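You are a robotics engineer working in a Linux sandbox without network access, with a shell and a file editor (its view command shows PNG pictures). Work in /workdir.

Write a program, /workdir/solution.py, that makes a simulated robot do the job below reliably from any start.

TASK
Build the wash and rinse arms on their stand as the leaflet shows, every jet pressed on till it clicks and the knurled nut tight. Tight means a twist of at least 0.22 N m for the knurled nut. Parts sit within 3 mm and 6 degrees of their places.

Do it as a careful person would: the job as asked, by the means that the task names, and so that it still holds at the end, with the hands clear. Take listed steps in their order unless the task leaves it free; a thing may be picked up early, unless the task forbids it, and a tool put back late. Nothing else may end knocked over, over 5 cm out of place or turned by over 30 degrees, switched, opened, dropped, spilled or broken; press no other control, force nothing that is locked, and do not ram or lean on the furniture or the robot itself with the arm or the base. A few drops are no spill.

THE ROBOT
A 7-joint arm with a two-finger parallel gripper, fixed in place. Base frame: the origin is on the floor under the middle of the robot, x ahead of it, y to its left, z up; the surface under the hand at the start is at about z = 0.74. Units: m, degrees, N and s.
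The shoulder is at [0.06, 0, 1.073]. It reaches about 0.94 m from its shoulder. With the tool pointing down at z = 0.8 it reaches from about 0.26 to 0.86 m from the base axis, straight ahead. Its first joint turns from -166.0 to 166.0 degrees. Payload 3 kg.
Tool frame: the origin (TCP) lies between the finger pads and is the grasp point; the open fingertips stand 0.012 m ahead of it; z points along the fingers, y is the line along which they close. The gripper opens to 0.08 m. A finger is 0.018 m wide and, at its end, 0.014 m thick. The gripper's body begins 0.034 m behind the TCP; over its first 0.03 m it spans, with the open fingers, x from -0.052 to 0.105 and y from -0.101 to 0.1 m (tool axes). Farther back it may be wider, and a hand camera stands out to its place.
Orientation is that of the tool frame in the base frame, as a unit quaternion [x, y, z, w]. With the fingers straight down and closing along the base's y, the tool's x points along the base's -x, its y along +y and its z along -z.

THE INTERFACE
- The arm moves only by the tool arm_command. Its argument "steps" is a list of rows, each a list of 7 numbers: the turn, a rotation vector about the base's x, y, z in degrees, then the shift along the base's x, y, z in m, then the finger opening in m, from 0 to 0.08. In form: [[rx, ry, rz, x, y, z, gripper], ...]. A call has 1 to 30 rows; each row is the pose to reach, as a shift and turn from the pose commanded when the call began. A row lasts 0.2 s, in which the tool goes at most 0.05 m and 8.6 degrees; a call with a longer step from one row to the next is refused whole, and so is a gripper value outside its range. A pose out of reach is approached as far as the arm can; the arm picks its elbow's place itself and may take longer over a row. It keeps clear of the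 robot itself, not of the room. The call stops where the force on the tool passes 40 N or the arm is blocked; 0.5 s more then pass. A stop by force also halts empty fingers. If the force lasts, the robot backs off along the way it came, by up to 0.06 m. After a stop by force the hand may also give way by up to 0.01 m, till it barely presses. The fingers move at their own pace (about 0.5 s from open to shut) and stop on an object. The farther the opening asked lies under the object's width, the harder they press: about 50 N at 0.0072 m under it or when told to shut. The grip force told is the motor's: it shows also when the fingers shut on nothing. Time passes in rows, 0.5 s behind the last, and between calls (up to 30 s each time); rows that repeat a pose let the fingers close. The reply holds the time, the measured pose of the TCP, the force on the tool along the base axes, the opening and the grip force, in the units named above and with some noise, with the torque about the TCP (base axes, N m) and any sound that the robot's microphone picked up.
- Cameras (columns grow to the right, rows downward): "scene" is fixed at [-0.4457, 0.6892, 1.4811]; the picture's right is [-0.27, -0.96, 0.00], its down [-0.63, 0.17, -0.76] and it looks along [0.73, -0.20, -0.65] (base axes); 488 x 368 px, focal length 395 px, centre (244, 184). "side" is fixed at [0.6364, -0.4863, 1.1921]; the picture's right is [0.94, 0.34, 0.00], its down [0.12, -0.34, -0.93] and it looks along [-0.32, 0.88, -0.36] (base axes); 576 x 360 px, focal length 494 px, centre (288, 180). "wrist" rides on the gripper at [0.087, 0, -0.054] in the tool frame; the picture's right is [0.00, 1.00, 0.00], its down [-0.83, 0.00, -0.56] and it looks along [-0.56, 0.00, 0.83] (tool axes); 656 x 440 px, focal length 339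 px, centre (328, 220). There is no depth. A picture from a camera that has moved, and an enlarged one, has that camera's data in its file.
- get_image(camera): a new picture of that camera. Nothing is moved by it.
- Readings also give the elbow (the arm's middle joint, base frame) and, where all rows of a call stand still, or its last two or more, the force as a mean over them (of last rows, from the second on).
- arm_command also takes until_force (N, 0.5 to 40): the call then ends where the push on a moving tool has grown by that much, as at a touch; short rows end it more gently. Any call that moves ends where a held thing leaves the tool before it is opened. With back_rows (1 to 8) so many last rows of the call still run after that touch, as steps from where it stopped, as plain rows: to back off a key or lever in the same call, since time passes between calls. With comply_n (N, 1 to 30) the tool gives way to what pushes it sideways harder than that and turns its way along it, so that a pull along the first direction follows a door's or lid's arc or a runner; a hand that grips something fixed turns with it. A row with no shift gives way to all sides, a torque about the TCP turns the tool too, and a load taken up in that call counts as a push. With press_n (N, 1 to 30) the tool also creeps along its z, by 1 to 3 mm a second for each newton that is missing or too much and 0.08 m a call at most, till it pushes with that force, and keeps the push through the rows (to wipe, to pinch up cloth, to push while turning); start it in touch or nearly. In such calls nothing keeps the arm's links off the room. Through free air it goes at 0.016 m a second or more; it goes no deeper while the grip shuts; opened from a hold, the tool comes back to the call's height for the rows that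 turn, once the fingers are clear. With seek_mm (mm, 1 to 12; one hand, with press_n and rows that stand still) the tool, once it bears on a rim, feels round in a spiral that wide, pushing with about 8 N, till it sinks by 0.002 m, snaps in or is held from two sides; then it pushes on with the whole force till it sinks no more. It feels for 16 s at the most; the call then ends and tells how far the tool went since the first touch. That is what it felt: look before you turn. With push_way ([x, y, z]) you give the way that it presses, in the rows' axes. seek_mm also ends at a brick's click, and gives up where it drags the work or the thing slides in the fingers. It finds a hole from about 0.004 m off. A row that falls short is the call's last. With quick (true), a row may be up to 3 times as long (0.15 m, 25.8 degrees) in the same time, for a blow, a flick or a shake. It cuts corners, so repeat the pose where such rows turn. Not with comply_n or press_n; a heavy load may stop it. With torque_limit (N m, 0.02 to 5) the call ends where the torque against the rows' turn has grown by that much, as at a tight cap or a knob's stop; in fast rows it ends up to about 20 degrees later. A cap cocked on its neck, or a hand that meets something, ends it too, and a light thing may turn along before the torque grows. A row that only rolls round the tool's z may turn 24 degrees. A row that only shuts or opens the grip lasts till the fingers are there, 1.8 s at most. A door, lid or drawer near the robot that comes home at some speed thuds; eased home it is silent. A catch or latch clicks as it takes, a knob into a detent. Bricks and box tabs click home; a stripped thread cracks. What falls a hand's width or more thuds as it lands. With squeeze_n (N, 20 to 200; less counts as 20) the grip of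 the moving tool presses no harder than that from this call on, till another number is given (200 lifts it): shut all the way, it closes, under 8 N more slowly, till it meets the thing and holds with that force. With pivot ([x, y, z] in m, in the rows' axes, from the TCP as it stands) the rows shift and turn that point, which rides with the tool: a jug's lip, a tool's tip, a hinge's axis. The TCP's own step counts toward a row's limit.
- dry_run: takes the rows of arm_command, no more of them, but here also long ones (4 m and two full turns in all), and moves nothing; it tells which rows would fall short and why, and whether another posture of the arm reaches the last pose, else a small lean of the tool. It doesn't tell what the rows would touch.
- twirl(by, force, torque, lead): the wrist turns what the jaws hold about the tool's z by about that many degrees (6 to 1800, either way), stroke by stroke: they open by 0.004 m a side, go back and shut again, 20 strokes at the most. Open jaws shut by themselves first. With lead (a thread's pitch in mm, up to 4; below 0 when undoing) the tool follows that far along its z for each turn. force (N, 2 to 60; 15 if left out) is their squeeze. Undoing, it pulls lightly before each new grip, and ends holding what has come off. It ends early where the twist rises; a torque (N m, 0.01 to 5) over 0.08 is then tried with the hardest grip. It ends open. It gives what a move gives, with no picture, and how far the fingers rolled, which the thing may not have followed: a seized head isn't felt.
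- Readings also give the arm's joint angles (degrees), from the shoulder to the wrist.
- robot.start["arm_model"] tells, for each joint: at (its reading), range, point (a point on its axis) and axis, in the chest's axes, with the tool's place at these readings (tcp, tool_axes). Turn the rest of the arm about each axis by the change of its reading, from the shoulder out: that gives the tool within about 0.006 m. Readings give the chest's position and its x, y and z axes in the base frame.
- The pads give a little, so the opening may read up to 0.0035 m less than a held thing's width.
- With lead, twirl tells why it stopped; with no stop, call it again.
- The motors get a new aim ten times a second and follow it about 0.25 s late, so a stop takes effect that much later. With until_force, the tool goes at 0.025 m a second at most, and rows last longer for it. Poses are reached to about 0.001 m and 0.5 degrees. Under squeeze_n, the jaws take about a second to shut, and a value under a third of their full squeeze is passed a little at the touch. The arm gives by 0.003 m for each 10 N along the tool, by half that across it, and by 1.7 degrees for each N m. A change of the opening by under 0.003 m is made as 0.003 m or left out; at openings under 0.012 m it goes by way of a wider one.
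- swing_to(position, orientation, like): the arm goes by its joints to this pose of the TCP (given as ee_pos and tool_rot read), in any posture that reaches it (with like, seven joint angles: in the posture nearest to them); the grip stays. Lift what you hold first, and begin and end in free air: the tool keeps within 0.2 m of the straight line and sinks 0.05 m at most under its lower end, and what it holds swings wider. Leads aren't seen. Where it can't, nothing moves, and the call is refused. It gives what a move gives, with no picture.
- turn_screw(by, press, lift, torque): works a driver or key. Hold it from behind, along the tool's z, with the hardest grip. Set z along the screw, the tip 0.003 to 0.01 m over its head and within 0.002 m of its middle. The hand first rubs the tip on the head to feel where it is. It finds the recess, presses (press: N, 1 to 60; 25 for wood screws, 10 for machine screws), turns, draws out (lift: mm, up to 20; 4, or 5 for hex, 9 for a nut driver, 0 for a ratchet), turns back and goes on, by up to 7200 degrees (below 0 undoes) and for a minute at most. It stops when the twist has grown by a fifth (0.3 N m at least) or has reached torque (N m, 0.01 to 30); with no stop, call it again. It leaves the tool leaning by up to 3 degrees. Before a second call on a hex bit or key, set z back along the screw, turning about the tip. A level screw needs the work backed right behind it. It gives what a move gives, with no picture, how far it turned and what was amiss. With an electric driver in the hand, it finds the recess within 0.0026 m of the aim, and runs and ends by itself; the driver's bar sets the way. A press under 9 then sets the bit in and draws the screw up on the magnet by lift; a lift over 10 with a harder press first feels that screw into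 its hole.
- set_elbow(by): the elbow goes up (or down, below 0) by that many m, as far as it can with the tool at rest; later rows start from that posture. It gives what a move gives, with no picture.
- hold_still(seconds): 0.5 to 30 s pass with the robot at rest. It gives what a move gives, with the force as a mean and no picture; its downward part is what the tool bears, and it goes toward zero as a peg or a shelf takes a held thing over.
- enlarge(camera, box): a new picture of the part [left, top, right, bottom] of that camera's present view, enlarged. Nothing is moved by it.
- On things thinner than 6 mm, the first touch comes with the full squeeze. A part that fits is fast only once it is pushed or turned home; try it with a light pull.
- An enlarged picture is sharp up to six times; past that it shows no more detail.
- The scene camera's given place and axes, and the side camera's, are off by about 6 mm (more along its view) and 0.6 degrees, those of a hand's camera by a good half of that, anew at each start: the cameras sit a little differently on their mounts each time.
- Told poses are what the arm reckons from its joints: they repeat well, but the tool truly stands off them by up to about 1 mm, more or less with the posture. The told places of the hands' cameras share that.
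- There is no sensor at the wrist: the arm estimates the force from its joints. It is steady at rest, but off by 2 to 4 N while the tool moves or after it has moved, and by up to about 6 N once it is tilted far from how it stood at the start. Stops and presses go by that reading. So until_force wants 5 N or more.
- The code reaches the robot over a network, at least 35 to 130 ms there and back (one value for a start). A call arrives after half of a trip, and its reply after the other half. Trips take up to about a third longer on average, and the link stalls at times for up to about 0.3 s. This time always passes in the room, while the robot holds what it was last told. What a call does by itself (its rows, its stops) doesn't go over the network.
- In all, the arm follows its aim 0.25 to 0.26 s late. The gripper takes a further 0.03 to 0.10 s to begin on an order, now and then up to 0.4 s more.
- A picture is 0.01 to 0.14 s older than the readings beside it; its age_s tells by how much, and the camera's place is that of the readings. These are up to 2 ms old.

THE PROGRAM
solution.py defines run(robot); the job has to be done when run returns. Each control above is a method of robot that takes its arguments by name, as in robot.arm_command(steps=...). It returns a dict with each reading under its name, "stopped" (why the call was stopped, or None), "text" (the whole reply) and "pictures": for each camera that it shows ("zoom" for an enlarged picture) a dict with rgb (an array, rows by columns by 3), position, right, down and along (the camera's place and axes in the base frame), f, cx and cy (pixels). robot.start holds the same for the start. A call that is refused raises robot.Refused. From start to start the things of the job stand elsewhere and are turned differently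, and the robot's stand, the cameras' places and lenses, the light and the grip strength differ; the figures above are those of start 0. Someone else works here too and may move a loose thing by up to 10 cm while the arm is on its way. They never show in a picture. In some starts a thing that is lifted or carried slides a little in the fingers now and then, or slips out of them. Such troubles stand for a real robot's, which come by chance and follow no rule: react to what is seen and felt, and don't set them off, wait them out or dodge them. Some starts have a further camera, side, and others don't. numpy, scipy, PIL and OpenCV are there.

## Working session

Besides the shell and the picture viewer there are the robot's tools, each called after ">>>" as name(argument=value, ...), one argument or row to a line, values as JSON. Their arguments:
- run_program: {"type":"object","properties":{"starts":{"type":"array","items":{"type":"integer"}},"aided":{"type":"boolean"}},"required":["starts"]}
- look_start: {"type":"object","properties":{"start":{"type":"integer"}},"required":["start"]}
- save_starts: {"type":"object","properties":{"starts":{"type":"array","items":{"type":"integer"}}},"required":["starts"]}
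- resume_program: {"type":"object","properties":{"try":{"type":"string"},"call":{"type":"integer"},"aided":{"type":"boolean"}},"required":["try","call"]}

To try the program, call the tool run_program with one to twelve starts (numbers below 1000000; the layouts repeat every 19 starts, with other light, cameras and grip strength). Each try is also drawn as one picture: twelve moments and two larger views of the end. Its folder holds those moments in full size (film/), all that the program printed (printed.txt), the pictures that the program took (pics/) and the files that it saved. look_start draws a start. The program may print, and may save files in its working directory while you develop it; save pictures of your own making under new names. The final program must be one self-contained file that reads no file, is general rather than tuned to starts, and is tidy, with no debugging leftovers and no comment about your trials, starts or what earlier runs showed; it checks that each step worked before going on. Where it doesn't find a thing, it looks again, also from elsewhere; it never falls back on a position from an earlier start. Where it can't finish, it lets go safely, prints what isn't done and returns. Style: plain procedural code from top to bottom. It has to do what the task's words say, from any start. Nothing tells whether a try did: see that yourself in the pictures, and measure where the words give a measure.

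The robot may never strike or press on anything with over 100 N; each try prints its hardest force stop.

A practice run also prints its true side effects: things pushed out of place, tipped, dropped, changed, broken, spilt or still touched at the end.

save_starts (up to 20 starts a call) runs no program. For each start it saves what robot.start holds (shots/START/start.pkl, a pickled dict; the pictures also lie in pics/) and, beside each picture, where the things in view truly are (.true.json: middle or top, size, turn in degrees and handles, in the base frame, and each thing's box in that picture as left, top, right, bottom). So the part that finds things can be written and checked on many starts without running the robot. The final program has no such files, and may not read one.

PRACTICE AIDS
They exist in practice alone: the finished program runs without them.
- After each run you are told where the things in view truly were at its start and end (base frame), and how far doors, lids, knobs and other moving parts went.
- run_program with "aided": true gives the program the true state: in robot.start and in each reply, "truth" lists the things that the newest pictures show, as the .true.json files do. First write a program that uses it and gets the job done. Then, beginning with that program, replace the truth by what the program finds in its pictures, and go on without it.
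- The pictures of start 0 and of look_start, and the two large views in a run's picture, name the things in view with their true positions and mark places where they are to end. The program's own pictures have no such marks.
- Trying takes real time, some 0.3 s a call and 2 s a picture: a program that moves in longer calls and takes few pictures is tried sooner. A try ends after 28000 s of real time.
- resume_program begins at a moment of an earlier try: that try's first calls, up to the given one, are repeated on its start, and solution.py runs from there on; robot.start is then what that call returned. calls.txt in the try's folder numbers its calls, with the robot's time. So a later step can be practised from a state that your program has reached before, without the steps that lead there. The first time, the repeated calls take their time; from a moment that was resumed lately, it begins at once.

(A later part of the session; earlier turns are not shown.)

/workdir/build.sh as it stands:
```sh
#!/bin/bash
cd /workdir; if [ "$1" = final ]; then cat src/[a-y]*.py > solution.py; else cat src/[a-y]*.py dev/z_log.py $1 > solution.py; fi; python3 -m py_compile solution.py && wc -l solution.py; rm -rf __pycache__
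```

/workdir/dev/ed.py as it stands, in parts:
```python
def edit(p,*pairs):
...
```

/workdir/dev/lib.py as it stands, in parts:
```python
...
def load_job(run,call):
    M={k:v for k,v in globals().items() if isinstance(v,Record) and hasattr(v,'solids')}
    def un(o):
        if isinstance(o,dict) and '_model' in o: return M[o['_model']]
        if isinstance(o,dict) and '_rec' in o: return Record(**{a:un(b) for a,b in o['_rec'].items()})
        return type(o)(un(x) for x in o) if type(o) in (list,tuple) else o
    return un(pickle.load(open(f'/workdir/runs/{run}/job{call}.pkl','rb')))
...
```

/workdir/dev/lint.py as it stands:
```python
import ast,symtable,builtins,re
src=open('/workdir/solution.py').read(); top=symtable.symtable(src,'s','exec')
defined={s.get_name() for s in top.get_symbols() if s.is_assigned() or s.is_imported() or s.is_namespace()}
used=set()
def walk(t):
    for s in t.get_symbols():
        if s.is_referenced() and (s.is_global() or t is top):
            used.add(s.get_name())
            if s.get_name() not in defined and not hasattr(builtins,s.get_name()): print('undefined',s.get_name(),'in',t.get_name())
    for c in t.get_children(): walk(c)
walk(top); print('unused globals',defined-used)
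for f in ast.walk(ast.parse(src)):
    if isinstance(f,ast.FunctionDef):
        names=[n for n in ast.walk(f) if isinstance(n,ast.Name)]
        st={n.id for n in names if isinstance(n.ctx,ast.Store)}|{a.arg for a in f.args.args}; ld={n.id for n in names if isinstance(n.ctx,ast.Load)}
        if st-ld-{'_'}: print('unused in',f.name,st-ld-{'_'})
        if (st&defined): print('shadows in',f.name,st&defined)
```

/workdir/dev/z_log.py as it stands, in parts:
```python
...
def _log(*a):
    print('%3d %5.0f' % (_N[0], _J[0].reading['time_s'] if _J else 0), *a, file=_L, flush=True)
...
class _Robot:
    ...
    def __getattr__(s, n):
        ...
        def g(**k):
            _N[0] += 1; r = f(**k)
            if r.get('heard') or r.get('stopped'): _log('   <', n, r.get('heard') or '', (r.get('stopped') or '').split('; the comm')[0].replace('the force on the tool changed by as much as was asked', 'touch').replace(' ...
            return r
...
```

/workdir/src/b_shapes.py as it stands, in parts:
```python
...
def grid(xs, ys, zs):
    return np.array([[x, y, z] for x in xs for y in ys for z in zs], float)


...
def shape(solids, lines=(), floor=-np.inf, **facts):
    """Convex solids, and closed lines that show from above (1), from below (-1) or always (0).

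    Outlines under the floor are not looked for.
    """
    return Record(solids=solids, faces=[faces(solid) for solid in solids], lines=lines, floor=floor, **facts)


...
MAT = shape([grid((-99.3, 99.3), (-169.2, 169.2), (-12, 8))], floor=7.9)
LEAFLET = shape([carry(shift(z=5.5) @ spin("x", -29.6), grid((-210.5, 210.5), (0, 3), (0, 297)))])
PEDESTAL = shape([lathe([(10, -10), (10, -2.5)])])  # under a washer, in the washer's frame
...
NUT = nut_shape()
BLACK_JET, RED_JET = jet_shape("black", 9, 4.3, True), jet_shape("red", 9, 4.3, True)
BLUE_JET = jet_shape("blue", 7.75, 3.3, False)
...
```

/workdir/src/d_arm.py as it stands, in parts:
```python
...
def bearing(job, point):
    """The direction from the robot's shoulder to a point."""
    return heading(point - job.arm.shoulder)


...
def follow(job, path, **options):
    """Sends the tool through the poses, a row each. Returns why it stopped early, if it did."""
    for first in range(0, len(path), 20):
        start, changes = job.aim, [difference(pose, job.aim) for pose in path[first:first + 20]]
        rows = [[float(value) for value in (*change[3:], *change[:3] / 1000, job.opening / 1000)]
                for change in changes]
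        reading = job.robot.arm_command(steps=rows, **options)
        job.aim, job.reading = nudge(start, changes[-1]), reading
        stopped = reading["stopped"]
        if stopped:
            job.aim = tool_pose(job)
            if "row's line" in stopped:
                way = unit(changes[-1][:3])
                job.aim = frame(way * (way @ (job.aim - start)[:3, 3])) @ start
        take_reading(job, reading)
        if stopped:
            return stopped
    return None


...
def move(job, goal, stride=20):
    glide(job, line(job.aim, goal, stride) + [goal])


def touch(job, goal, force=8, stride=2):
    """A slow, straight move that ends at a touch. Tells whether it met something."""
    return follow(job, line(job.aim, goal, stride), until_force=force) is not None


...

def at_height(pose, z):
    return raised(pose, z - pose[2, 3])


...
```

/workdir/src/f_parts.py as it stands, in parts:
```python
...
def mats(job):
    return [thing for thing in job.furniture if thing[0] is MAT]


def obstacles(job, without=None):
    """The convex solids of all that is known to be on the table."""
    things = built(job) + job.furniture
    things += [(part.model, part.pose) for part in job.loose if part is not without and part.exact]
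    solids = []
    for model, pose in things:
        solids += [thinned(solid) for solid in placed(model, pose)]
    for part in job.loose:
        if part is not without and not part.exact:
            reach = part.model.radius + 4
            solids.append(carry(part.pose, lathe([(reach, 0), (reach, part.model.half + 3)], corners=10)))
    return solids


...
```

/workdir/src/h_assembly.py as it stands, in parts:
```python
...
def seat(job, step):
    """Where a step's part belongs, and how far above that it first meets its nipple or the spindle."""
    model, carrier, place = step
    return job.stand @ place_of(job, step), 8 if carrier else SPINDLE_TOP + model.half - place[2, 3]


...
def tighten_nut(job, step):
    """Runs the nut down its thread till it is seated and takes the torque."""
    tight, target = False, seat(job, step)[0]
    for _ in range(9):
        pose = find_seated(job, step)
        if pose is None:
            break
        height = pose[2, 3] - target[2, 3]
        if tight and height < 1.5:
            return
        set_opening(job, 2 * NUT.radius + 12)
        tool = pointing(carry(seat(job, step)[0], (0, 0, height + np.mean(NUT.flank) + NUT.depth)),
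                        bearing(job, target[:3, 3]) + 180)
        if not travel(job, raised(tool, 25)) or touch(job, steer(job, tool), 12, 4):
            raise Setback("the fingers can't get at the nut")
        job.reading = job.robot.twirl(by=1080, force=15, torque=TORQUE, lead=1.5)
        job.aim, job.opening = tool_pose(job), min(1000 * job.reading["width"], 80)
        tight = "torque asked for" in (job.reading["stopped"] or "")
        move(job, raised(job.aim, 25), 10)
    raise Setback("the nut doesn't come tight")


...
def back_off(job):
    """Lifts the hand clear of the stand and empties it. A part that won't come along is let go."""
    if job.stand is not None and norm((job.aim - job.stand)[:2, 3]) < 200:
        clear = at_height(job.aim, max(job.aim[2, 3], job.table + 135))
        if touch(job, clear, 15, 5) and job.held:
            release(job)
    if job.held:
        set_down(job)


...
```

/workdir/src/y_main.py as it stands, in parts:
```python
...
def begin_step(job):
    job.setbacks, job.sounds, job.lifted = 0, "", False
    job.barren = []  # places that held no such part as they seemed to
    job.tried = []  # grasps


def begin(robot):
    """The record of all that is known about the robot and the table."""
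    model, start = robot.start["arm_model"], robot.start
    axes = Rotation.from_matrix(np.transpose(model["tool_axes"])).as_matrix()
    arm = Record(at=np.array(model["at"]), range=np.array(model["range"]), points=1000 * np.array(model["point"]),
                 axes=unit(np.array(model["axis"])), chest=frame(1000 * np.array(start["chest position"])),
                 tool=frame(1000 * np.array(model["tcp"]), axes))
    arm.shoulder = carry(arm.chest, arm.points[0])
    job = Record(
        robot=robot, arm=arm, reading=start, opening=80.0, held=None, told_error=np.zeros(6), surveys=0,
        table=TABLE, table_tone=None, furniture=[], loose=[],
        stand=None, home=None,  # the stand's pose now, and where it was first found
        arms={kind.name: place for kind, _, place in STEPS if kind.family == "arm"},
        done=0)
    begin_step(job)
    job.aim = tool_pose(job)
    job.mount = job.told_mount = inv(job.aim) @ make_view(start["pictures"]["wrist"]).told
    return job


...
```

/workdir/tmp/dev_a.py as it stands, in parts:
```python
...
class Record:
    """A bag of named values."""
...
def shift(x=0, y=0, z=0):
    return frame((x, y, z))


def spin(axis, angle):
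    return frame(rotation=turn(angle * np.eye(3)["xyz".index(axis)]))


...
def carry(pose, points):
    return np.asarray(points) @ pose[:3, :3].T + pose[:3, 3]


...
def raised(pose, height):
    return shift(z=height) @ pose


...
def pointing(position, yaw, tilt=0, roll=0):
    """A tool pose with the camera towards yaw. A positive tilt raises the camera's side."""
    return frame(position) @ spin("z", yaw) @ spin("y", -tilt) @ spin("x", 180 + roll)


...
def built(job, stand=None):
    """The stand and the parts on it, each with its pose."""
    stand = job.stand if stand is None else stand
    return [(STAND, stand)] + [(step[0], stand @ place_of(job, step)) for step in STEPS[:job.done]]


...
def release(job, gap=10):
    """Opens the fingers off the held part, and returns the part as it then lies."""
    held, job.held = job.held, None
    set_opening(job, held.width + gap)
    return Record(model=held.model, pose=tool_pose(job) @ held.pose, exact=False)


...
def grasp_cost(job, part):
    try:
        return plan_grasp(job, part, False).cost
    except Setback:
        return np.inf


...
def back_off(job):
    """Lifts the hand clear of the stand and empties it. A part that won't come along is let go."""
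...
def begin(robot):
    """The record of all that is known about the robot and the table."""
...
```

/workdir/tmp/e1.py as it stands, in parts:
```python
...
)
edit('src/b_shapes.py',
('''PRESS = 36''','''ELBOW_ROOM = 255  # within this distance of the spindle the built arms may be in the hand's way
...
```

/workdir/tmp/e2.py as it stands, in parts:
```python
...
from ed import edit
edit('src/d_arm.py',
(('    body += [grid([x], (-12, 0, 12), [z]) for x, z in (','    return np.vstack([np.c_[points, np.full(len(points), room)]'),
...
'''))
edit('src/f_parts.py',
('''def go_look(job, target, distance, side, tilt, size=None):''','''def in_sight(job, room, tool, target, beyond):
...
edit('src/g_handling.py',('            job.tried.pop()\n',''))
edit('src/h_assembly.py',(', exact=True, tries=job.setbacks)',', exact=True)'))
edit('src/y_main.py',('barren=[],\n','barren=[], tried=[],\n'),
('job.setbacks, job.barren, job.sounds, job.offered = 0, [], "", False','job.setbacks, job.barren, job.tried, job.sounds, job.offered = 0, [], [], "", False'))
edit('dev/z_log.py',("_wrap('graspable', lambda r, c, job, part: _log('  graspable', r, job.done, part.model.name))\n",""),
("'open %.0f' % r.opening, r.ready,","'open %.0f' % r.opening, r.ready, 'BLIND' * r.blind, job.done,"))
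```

>>> resume_program(
  try="runs/031_start1010",
  call=978,
)

```text
start 1010: the program ran to its end; ended at 1553 s after 2 calls; force stops 0; side effects: none; picture: runs/035_start1010/film.png
truly, at the start (base frame, m): spray arm stand middle [0.413, 0.404, 0.792], turned -45.0 degrees; thrust washer middle [0.332, 0.658, 0.758], turned -45.0 degrees; long wash arm middle [0.158, 0.656, 0.76], turned 45.0 degrees; spacer bush middle [0.705, 0.294, 0.759], turned -28.0 degrees; short rinse arm middle [0.655, 0.158, 0.758], turned 45.0 degrees; thrust washer middle [0.658, 0.332, 0.758], turned -45.0 degrees; black wash jet middle [0.165, 0.534, 0.757], turned -52.0 degrees; black wash jet middle [0.245, 0.606, 0.757], turned 143.0 degrees; black wash jet middle [0.294, 0.576, 0.757], turned 33.0 degrees; black wash jet middle [0.189, 0.431, 0.749], turned 47.0 degrees; black wash jet middle [0.19, 0.497, 0.757], turned 23.0 degrees; black wash jet middle [0.192, 0.558, 0.757], turned 118.0 degrees; red drive jet middle [0.299, 0.725, 0.757], turned 127.0 degrees; red drive jet middle [0.351, 0.756, 0.749], turned -7.0 degrees; blue rinse jet middle [0.704, 0.13, 0.748], turned -120.0 degrees; blue rinse jet middle [0.484, 0.105, 0.756], turned -18.0 degrees
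truly, at the end (base frame, m): spray arm stand middle [0.413, 0.404, 0.792], turned -45.0 degrees; thrust washer middle [0.413, 0.405, 0.828], turned -120.0 degrees; long wash arm middle [0.412, 0.404, 0.787], turned -45.0 degrees; spacer bush middle [0.413, 0.404, 0.802], turned -56.0 degrees; short rinse arm middle [0.412, 0.404, 0.823], turned 45.0 degrees; thrust washer middle [0.413, 0.404, 0.772], turned -80.0 degrees; black wash jet middle [0.333, 0.484, 0.801], turned 148.0 degrees; black wash jet middle [0.379, 0.438, 0.801], turned -13.0 degrees; black wash jet middle [0.446, 0.371, 0.801], turned 50.0 degrees; black wash jet middle [0.469, 0.348, 0.801], turned 64.0 degrees; black wash jet middle [0.492, 0.324, 0.801], turned 30.0 degrees; black wash jet middle [0.356, 0.461, 0.801], turned 2.0 degrees; red drive jet middle [0.517, 0.3, 0.801], turned 127.0 degrees; red drive jet middle [0.308, 0.509, 0.801], turned -81.0 degrees; blue rinse jet middle [0.373, 0.365, 0.835], turned -100.0 degrees; blue rinse jet middle [0.486, 0.478, 0.835], turned 137.0 degrees
[1493.0, [0.412, 0.4034, 0.8451], [-0.415, 0.91, 0.001, 0.0], [1.5, -0.1, 2.8], [78.0, 22.3, -27.8, 129.8, 19.9, 31.8, -14.1], [0.1371, 0.1759, 1.338], 0.0462, None, None, None]
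[1552.1, [0.413, 0.4039, 0.8468], [0.854, 0.521, 0.0, -0.001], [4.3, -0.9, 1.6], [125.0, 84.2, -85.3, 123.4, 87.8, 82.9, 119.2], [-0.0529, 0.3051, 1.0978], 0.0496, None, 321.0, 9]
[1552.9, [0.413, 0.4039, 0.8468], [0.854, 0.521, 0.0, -0.001], [4.2, -1.0, 1.6], [125.0, 84.2, -85.3, 123.4, 87.8, 82.9, 119.2], [-0.0529, 0.3051, 1.0978], 0.0496, None, None, None]
```

```bash
cd /workdir && cat > solution.py <<'E'
def run(robot):
    keys = ('time_s', 'ee_pos', 'tool_rot', 'wrist_force', 'joint angles', 'width', 'stopped')
    r = robot.start
    print([r.get(k) for k in keys]); print(sorted(r))
    w = r['width']
    r = robot.arm_command(steps=[[0, 0, 0, 0, 0, z, w] for z in (0.0083, 0.0167, 0.025, 0.025)])
    print(r['text'][:900]); print(sorted(r))
    r = robot.arm_command(steps=[[0, 0, a, 0, 0, 0, w] for a in (8, 16, 24, 24)])
    print([r.get(k) for k in keys])
    r = robot.arm_command(steps=[[0, 0, 0, 0, 0, z, w] for z in (0.0083, 0.0167, 0.025, 0.025)])
    print([r.get(k) for k in keys])
    r = robot.arm_command(steps=[[0, 0, a, 0, 0, 0, w] for a in range(8, 140, 8)])
    print([r.get(k) for k in keys])
E
```

```text
(no output)
```

>>> resume_program(
  try="runs/031_start1010",
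  call=979,
)

```text
start 1010: the program ran to its end; ended at 1560 s after 4 calls; force stops 0; side effects: none; picture: runs/036_start1010/film.png
truly, at the start (base frame, m): spray arm stand middle [0.413, 0.404, 0.792], turned -45.0 degrees; thrust washer middle [0.332, 0.658, 0.758], turned -45.0 degrees; long wash arm middle [0.158, 0.656, 0.76], turned 45.0 degrees; spacer bush middle [0.705, 0.294, 0.759], turned -28.0 degrees; short rinse arm middle [0.655, 0.158, 0.758], turned 45.0 degrees; thrust washer middle [0.658, 0.332, 0.758], turned -45.0 degrees; black wash jet middle [0.165, 0.534, 0.757], turned -52.0 degrees; black wash jet middle [0.245, 0.606, 0.757], turned 143.0 degrees; black wash jet middle [0.294, 0.576, 0.757], turned 33.0 degrees; black wash jet middle [0.189, 0.431, 0.749], turned 47.0 degrees; black wash jet middle [0.19, 0.497, 0.757], turned 23.0 degrees; black wash jet middle [0.192, 0.558, 0.757], turned 118.0 degrees; red drive jet middle [0.299, 0.725, 0.757], turned 127.0 degrees; red drive jet middle [0.351, 0.756, 0.749], turned -7.0 degrees; blue rinse jet middle [0.704, 0.13, 0.748], turned -120.0 degrees; blue rinse jet middle [0.484, 0.105, 0.756], turned -18.0 degrees
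truly, at the end (base frame, m): spray arm stand middle [0.413, 0.404, 0.792], turned -45.0 degrees; thrust washer middle [0.413, 0.405, 0.828], turned -120.0 degrees; long wash arm middle [0.412, 0.404, 0.787], turned -45.0 degrees; spacer bush middle [0.413, 0.404, 0.802], turned -56.0 degrees; short rinse arm middle [0.412, 0.404, 0.823], turned 45.0 degrees; black wash jet middle [0.333, 0.484, 0.801], turned 148.0 degrees; black wash jet middle [0.379, 0.438, 0.801], turned -13.0 degrees; black wash jet middle [0.446, 0.371, 0.801], turned 50.0 degrees; black wash jet middle [0.469, 0.348, 0.801], turned 64.0 degrees; black wash jet middle [0.492, 0.324, 0.801], turned 30.0 degrees; black wash jet middle [0.356, 0.461, 0.801], turned 2.0 degrees; red drive jet middle [0.517, 0.3, 0.801], turned 127.0 degrees; red drive jet middle [0.308, 0.509, 0.801], turned -81.0 degrees; blue rinse jet middle [0.373, 0.365, 0.835], turned -100.0 degrees; blue rinse jet middle [0.486, 0.478, 0.835], turned 137.0 degrees; blue rinse jet middle [0.338, 0.329, 0.835], turned 118.0 degrees
[1552.1, [0.413, 0.4037, 0.8468], [0.854, 0.521, 0.0, -0.001], [4.3, -0.9, 1.6], [125.0, 84.2, -85.3, 123.4, 87.8, 82.9, 119.2], 0.0496, None]
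['arm_model', 'chest axes', 'chest position', 'ee_pos', 'elbow', 'fingers rolled', 'grip_force', 'joint angles', 'mean force', 'pictures', 'stopped', 'strokes', 'text', 'time_s', 'tool_rot', 'width', 'wrist_force', 'wrist_torque']
time_s: 1552.9
ee_pos: [0.413, 0.4037, 0.8468]
tool_rot: [0.854, 0.521, 0.0, -0.001]
wrist_force: [4.2, -1.0, 1.6]
wrist_torque: [0.16, 0.57, -0.08]
width: 0.0496
grip_force: 0.0
joint angles: [125.0, 84.2, -85.3, 123.4, 87.8, 82.9, 119.2]
elbow: [-0.053, 0.3052, 1.098]
out of reach, approached as far as the arm can: row 1 (row 1: joint 7 at its end (1 is at the shoulder); short by 0.008 m and 0.0 degrees)
joints allow a turn about the tool's z of: [0.0, -330.0]
chest position: [0.0001, 0.0, 1.0732]
chest axes: [[1.0, 0.0, 0.0], [0.0, 1.0, 0.0], [0.0, 0.0, 1.0]]
['chest axes', 'chest position', 'ee_pos', 'elbow', 'grip_force', 'joint angles', "joints allow a turn about the tool's z of", 'out of reach, approached as far as the arm can', 'pictures', 'stopped', 'text', 'time_s', 'tool_rot', 'width', 'wrist_force', 'wrist_torque']
[1554.3, [0.4131, 0.4039, 0.8469], [0.726, 0.688, 0.0, -0.003], [3.2, 0.3, 2.5], [124.4, 79.1, -83.3, 123.4, 84.7, 78.7, 95.2], 0.0496, None]
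[1555.7, [0.413, 0.4037, 0.8716], [0.727, 0.687, 0.0, -0.003], [2.5, -0.5, -0.1], [125.0, 78.6, -86.3, 123.6, 82.6, 80.9, 95.5], 0.0496, None]
[1559.8, [0.4129, 0.4039, 0.8717], [-0.365, 0.931, -0.001, -0.002], [3.0, -0.2, 0.6], [124.4, 71.6, -83.5, 123.7, 77.7, 74.9, -39.3], 0.0496, None]
```

```bash
cd /workdir && cp tmp/final_a.py solution.py && md5sum solution.py
```

```text
9730218e690757c89a5ef84075beab09  solution.py
```

```bash
cd /workdir && cat > solution.py <<'E'
def run(robot):
    keys = ('time_s', 'ee_pos', 'tool_rot', 'wrist_force', 'joint angles', 'width', 'stopped', 'fingers rolled', 'strokes')
    r = robot.start
    print([r.get(k) for k in keys], r['wrist_torque'])
    w = r['width']
    if r['time_s'] > 1000:
        r = robot.arm_command(steps=[[0, 0, a, 0, 0, 0, w] for a in list(range(8, 90, 8)) + [90, 90]])
        print([r.get(k) for k in keys])
        for _ in range(2):
            r = robot.twirl(by=1080, force=15, torque=0.32, lead=1.5)
            print([r.get(k) for k in keys])
    else:
        robot.get_image(camera='wrist')
        r = robot.arm_command(steps=[[0, 0, 0, 0, 0, 0, 0.05]] * 3)
        print([r.get(k) for k in keys])
        robot.get_image(camera='wrist')
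E
```

```text
(no output)
```

>>> resume_program(
  try="runs/031_start1010",
  call=978,
)

```text
start 1010: the program ran to its end; ended at 1532 s after 3 calls; force stops 0; side effects: none; picture: runs/037_start1010/film.png
truly, at the start (base frame, m): spray arm stand middle [0.413, 0.404, 0.792], turned -45.0 degrees; thrust washer middle [0.332, 0.658, 0.758], turned -45.0 degrees; long wash arm middle [0.158, 0.656, 0.76], turned 45.0 degrees; spacer bush middle [0.705, 0.294, 0.759], turned -28.0 degrees; short rinse arm middle [0.655, 0.158, 0.758], turned 45.0 degrees; thrust washer middle [0.658, 0.332, 0.758], turned -45.0 degrees; black wash jet middle [0.165, 0.534, 0.757], turned -52.0 degrees; black wash jet middle [0.245, 0.606, 0.757], turned 143.0 degrees; black wash jet middle [0.294, 0.576, 0.757], turned 33.0 degrees; black wash jet middle [0.189, 0.431, 0.749], turned 47.0 degrees; black wash jet middle [0.19, 0.497, 0.757], turned 23.0 degrees; black wash jet middle [0.192, 0.558, 0.757], turned 118.0 degrees; red drive jet middle [0.299, 0.725, 0.757], turned 127.0 degrees; red drive jet middle [0.351, 0.756, 0.749], turned -7.0 degrees; blue rinse jet middle [0.704, 0.13, 0.748], turned -120.0 degrees; blue rinse jet middle [0.484, 0.105, 0.756], turned -18.0 degrees
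truly, at the end (base frame, m): spray arm stand middle [0.413, 0.404, 0.792], turned -45.0 degrees; thrust washer middle [0.413, 0.404, 0.828], turned -120.0 degrees; long wash arm middle [0.413, 0.404, 0.787], turned -45.0 degrees; spacer bush middle [0.413, 0.404, 0.802], turned -56.0 degrees; short rinse arm middle [0.412, 0.403, 0.823], turned 45.0 degrees; black wash jet middle [0.333, 0.484, 0.801], turned 148.0 degrees; black wash jet middle [0.38, 0.438, 0.801], turned -13.0 degrees; black wash jet middle [0.469, 0.348, 0.801], turned 64.0 degrees; black wash jet middle [0.492, 0.324, 0.801], turned 30.0 degrees; black wash jet middle [0.356, 0.461, 0.801], turned 2.0 degrees; red drive jet middle [0.517, 0.3, 0.801], turned 127.0 degrees; red drive jet middle [0.308, 0.509, 0.801], turned -81.0 degrees; blue rinse jet middle [0.373, 0.365, 0.835], turned -100.0 degrees; blue rinse jet middle [0.486, 0.478, 0.835], turned 137.0 degrees; blue rinse jet middle [0.338, 0.329, 0.835], turned 118.0 degrees; blue rinse jet middle [0.451, 0.442, 0.835], turned -24.0 degrees
[1493.0, [0.412, 0.4034, 0.8451], [-0.415, 0.91, 0.001, 0.0], [1.5, -0.1, 2.8], [78.0, 22.3, -27.8, 129.8, 19.9, 31.8, -14.1], 0.0462, None, None, None] [0.15, 0.25, -0.05]
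[1496.2, [0.412, 0.4033, 0.845], [0.937, -0.35, 0.001, -0.002], [2.8, 0.2, 0.2], [62.3, 20.1, -12.7, 130.4, 8.7, 30.1, -96.2], 0.0462, None, None, None]
[1513.3, [0.4118, 0.404, 0.8447], [-0.491, 0.871, -0.001, -0.002], [2.5, -1.5, 2.6], [69.2, 21.0, -19.3, 129.8, 13.0, 31.3, -19.1], 0.0517, 'the twist at the wrist rose to the torque asked for', 126.0, 3]
[1532.0, [0.4117, 0.4037, 0.8447], [0.409, 0.913, 0.0, 0.001], [4.0, -1.8, 1.3], [84.1, 23.9, -33.5, 129.4, 24.2, 32.7, 80.5], 0.0501, 'the twist at the wrist rose to the torque asked for', 95.0, 3]
```

>>> resume_program(
  try="runs/031_start1024",
  call=379,
)

```text
start 1024: the program ran to its end; ended at 536 s after 3 calls; force stops 0; side effects: arm wash board is still touched; picture: runs/038_start1024/film.png
truly, at the start (base frame, m): spray arm stand middle [0.416, 0.402, 0.792], turned -48.0 degrees; thrust washer middle [0.332, 0.658, 0.758], turned -45.0 degrees; long wash arm middle [0.158, 0.656, 0.76], turned 45.0 degrees; spacer bush middle [0.727, 0.279, 0.759], turned 45.0 degrees; short rinse arm middle [0.623, 0.116, 0.758], turned 49.0 degrees; thrust washer middle [0.647, 0.336, 0.758], turned -44.0 degrees; black wash jet middle [0.208, 0.592, 0.757], turned 33.0 degrees; black wash jet middle [0.218, 0.449, 0.749], turned -88.0 degrees; black wash jet middle [0.035, 0.603, 0.749], turned -60.0 degrees; black wash jet middle [0.219, 0.536, 0.757], turned 65.0 degrees; black wash jet middle [0.175, 0.445, 0.757], turned -22.0 degrees; black wash jet middle [0.25, 0.493, 0.749], turned 47.0 degrees; red drive jet middle [0.369, 0.74, 0.749], turned 126.0 degrees; red drive jet middle [0.257, 0.685, 0.757], turned 74.0 degrees; blue rinse jet middle [0.618, 0.198, 0.756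], turned -123.0 degrees; blue rinse jet middle [0.505, 0.198, 0.756], turned 51.0 degrees
truly, at the end (base frame, m): spray arm stand middle [0.416, 0.402, 0.792], turned -48.0 degrees; thrust washer middle [0.332, 0.658, 0.758], turned -45.0 degrees; long wash arm middle [0.416, 0.402, 0.787], turned -48.0 degrees; spacer bush middle [0.727, 0.279, 0.759], turned 45.0 degrees; short rinse arm middle [0.623, 0.116, 0.758], turned 49.0 degrees; thrust washer middle [0.416, 0.401, 0.772], turned -85.0 degrees; black wash jet middle [0.385, 0.437, 0.801], turned -130.0 degrees; black wash jet middle [0.448, 0.367, 0.801], turned -164.0 degrees; black wash jet middle [0.035, 0.603, 0.749], turned -60.0 degrees; black wash jet middle [0.47, 0.343, 0.801], turned 65.0 degrees; black wash jet middle [0.492, 0.318, 0.801], turned -21.0 degrees; black wash jet middle [0.235, 0.558, 0.757], turned 26.0 degrees; red drive jet middle [0.369, 0.74, 0.749], turned 126.0 degrees; red drive jet middle [0.256, 0.685, 0.757], turned 74.0 degrees; blue rinse jet middle [0.618, 0.198, 0.756], turned -121.0 degrees; blue rinse jet middle [0.505, 0.198, 0.756], turned 48.0 degrees
[534.5, [0.0342, 0.6027, 0.7596], [0.944, -0.331, -0.002, 0.002], [2.0, -3.3, 1.9], [52.8, 49.7, 39.7, 109.7, -49.5, 39.6, -18.2], 0.0342, "stopped in row 6: the force on the tool changed by as much as was asked; the commanded pose now lies on the row's line, as far along as the tool got", None, None] [0.38, 0.18, 0.1]
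[536.0, [0.0342, 0.6027, 0.7596], [0.944, -0.331, -0.002, 0.002], [1.4, -2.4, 0.6], [52.8, 49.7, 39.7, 109.8, -49.5, 39.5, -18.1], 0.0499, None, None, None]
```

```bash
cd /workdir && cp tmp/final_a.py solution.py && md5sum solution.py; ls runs/038*/pics
```

```text
9730218e690757c89a5ef84075beab09  solution.py
421_wrist.json
421_wrist.png
423_wrist.json
423_wrist.png
```

```bash
cd /workdir && cp -r src tmp/src_final_a && python3 - <<'E'
import sys
sys.path.insert(0,'dev')
from ed import edit
edit('src/d_arm.py',
('''        stopped = reading["stopped"]
        if stopped:
''','''        stopped = reading["stopped"] or ("the arm falls short" if "out of reach" in reading["text"] else None)
        if stopped:
'''),
('''def at_height(pose, z):
''','''def ease_wrist(job):
    """Rolls the last joint back if it is at an end of its range, where it would stall the arm."""
    wrist, (low, high) = job.reading["joint angles"][6], job.arm.range[6]
    if not low + 3 < wrist < high - 3:
        move(job, job.aim @ spin("z", -20 * np.sign(wrist - (low + high) / 2)))


def at_height(pose, z):
'''))
edit('src/b_shapes.py',
('''LEAFLET = shape(''','''MAT_BERTH = shape([grid((-101, 101), (-171, 171), (-12, 8))])  # allows for the error in a mat's measured place
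LEAFLET = shape('''))
edit('src/f_parts.py',
('''    things = built(job) + job.furniture
''','''    things = built(job) + [(MAT_BERTH if model is MAT else model, pose) for model, pose in job.furniture]
'''))
edit('src/h_assembly.py',
('''        tool = pointing(carry(seat(job, step)[0], (0, 0, height + np.mean(NUT.flank) + NUT.depth)),
                        bearing(job, target[:3, 3]) + 180)
''','''        grip = carry(seat(job, step)[0], (0, 0, height + np.mean(NUT.flank) + NUT.depth))
        tool = pointing(grip, bearing(job, grip) - 90)  # leaves the wrist most of its range for tightening
'''),
('''        tight = "torque asked for" in (job.reading["stopped"] or "")
''','''        tight = "torque asked for" in (job.reading["stopped"] or "")
        ease_wrist(job)
'''),
('''    """Lifts the hand clear of the stand and empties it. A part that won't come along is let go."""
    if job.stand is not None and norm((job.aim - job.stand)[:2, 3]) < 200:
        clear = at_height(job.aim, max(job.aim[2, 3], job.table + 135))
        if touch(job, clear, 15, 5) and job.held:
            release(job)
''','''    """Lifts the hand clear and empties it. A part that won't come off the stand is let go."""
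    ease_wrist(job)
    at_stand = job.stand is not None and norm((job.aim - job.stand)[:2, 3]) < 200
    clear = at_height(job.aim, max(job.aim[2, 3], job.table + (135 if at_stand else 55)))
    if touch(job, clear, 15, 5) and at_stand and job.held:
        release(job)
'''))
edit('src/y_main.py',
('''    job.barren = []  # places that held no such part as they seemed to
    job.tried = []  # grasps
''','''    job.barren = []  # places that held no such part as they seemed to
'''),
('''table_tone=None, furniture=[], loose=[],
''','''table_tone=None, furniture=[], loose=[],
        tried=[],  # grasps, each with the place of its part
'''))
edit('dev/z_log.py',
("""            if r.get('heard') or r.get('stopped'):""","""            if 'out of reach' in r.get('text', ''): _log('   SHORT', n, [l for l in r['text'].split(chr(10)) if 'out of reach' in l][0][45:200], np.round(r['joint angles']))
            if n == 'twirl': _log('   twirl', r.get('fingers rolled'), r.get('strokes'), np.round(r['joint angles']))
            if r.get('heard') or r.get('stopped'):"""))
E
cat > dev/m2.py <<'E'
exec(open('/workdir/dev/lib.py').read())
job=load_job('032_start1010',540)
job.tried=[]
mat=mats(job)[1][1]
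wide=MAT_BERTH
for model in (BLUE_JET,BLACK_JET):
  for lean_,yaw in ((0,0),(90,0),(90,45),(90,90),(90,180)):
    row=[]
    for gap in (0.2,2,5,10):
        R=spin('z',yaw)@spin('y',lean_)
        pts=carry(R,model.solids[0])
        pose=mat@shift(100+gap-pts[:,0].min(),-100,-pts[:,2].min())@R
        part=Record(model=model,pose=pose,exact=True); job.loose=[part]
        cs=[]
        for MAT_BERTH in (MAT,wide): cs.append(grasp_cost(job,part))
        row.append('%4.0f>%4.0f'%tuple(cs))
    print(model.name,lean_,yaw,' | '.join(row))
E
python3 dev/m2.py
```

```text
blue jet 0 0    8>  12 |    4>   8 |    4>   4 |    4>   4
blue jet 90 0  125> 126 |  125> 125 |  125> 125 |  125> 125
blue jet 90 45  199> 199 |  199> 199 |  159> 184 |  134> 138
blue jet 90 90  213> 213 |  213> 213 |  213> 213 |  213> 213
blue jet 90 180  130> 130 |  130> 130 |  130> 130 |  130> 130
black jet 0 0    8>   8 |    4>   8 |    4>   4 |    4>   4
black jet 90 0  123> 125 |  123> 123 |  123> 123 |  123> 123
black jet 90 45  173> 173 |  173> 173 |  149> 163 |  132> 132
black jet 90 90  179> 179 |  179> 179 |  179> 179 |  179> 179
black jet 90 180  128> 128 |  128> 128 |  128> 128 |  128> 128
```

```bash
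cd /workdir && python3 dev/lint.py; cat src/[a-y]*.py > solution.py && cat >> solution.py <<'E'


def run(robot):
    robot.start["pictures"] = robot.get_image(camera="wrist")["pictures"]
    job = begin(robot)
    job.opening = 1000 * robot.start["width"]
    try:
        move(job, raised(job.aim, 25), 10)
    except Setback as trouble:
        print("noticed:", trouble, job.aim[:3, 3].round(1))
    back_off(job)
    print(job.reading["ee_pos"], job.reading["joint angles"], job.aim[:3, 3].round(1))
    move(job, raised(job.aim, 90), 20)
    print(job.reading["ee_pos"], job.reading["joint angles"], job.aim[:3, 3].round(1))
E
```

```text
unused globals {'run'}
shadows in shift {'x'}
shadows in ring {'x'}
shadows in lathe {'x'}
shadows in grid {'x'}
shadows in stand_shape {'x'}
shadows in arm_shape {'x'}
shadows in hand_points {'x'}
shadows in calibrate {'x'}
shadows in behind_leaflet {'x'}
shadows in survey {'x'}
shadows in first_guesses {'x'}
shadows in check_grip {'x'}
shadows in told_misses {'x'}
shadows in mount_misses {'x'}
```

>>> resume_program(
  try="runs/031_start1010",
  call=979,
)

```text
start 1010: the program ran to its end; ended at 1557 s after 5 calls; force stops 0; side effects: none; picture: runs/039_start1010/film.png
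truly, at the start (base frame, m): spray arm stand middle [0.413, 0.404, 0.792], turned -45.0 degrees; thrust washer middle [0.332, 0.658, 0.758], turned -45.0 degrees; long wash arm middle [0.158, 0.656, 0.76], turned 45.0 degrees; spacer bush middle [0.705, 0.294, 0.759], turned -28.0 degrees; short rinse arm middle [0.655, 0.158, 0.758], turned 45.0 degrees; thrust washer middle [0.658, 0.332, 0.758], turned -45.0 degrees; black wash jet middle [0.165, 0.534, 0.757], turned -52.0 degrees; black wash jet middle [0.245, 0.606, 0.757], turned 143.0 degrees; black wash jet middle [0.294, 0.576, 0.757], turned 33.0 degrees; black wash jet middle [0.189, 0.431, 0.749], turned 47.0 degrees; black wash jet middle [0.19, 0.497, 0.757], turned 23.0 degrees; black wash jet middle [0.192, 0.558, 0.757], turned 118.0 degrees; red drive jet middle [0.299, 0.725, 0.757], turned 127.0 degrees; red drive jet middle [0.351, 0.756, 0.749], turned -7.0 degrees; blue rinse jet middle [0.704, 0.13, 0.748], turned -120.0 degrees; blue rinse jet middle [0.484, 0.105, 0.756], turned -18.0 degrees
truly, at the end (base frame, m): spray arm stand middle [0.413, 0.404, 0.792], turned -45.0 degrees; thrust washer middle [0.413, 0.405, 0.828], turned -120.0 degrees; long wash arm middle [0.412, 0.404, 0.787], turned -45.0 degrees; spacer bush middle [0.413, 0.404, 0.802], turned -56.0 degrees; short rinse arm middle [0.412, 0.404, 0.823], turned 45.0 degrees; black wash jet middle [0.333, 0.484, 0.801], turned 148.0 degrees; black wash jet middle [0.379, 0.438, 0.801], turned -13.0 degrees; black wash jet middle [0.446, 0.371, 0.801], turned 50.0 degrees; black wash jet middle [0.469, 0.348, 0.801], turned 64.0 degrees; black wash jet middle [0.492, 0.324, 0.801], turned 30.0 degrees; black wash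 jet middle [0.356, 0.461, 0.801], turned 2.0 degrees; red drive jet middle [0.517, 0.3, 0.801], turned 127.0 degrees; red drive jet middle [0.308, 0.509, 0.801], turned -81.0 degrees; blue rinse jet middle [0.373, 0.365, 0.835], turned -100.0 degrees; blue rinse jet middle [0.486, 0.478, 0.835], turned 137.0 degrees; blue rinse jet middle [0.338, 0.329, 0.835], turned 118.0 degrees
noticed: the arm falls short [413.  403.7 846.8]
[0.4129, 0.4039, 0.8467] [124.4, 79.3, -83.3, 123.5, 84.8, 78.8, 99.3] [413.  403.7 846.8]
[0.4127, 0.4036, 0.9372] [126.1, 76.0, -93.7, 122.8, 76.4, 85.7, 100.5] [413.  403.7 936.8]
```

```bash
cd /workdir && ./build.sh
```

```text
1818 solution.py
```

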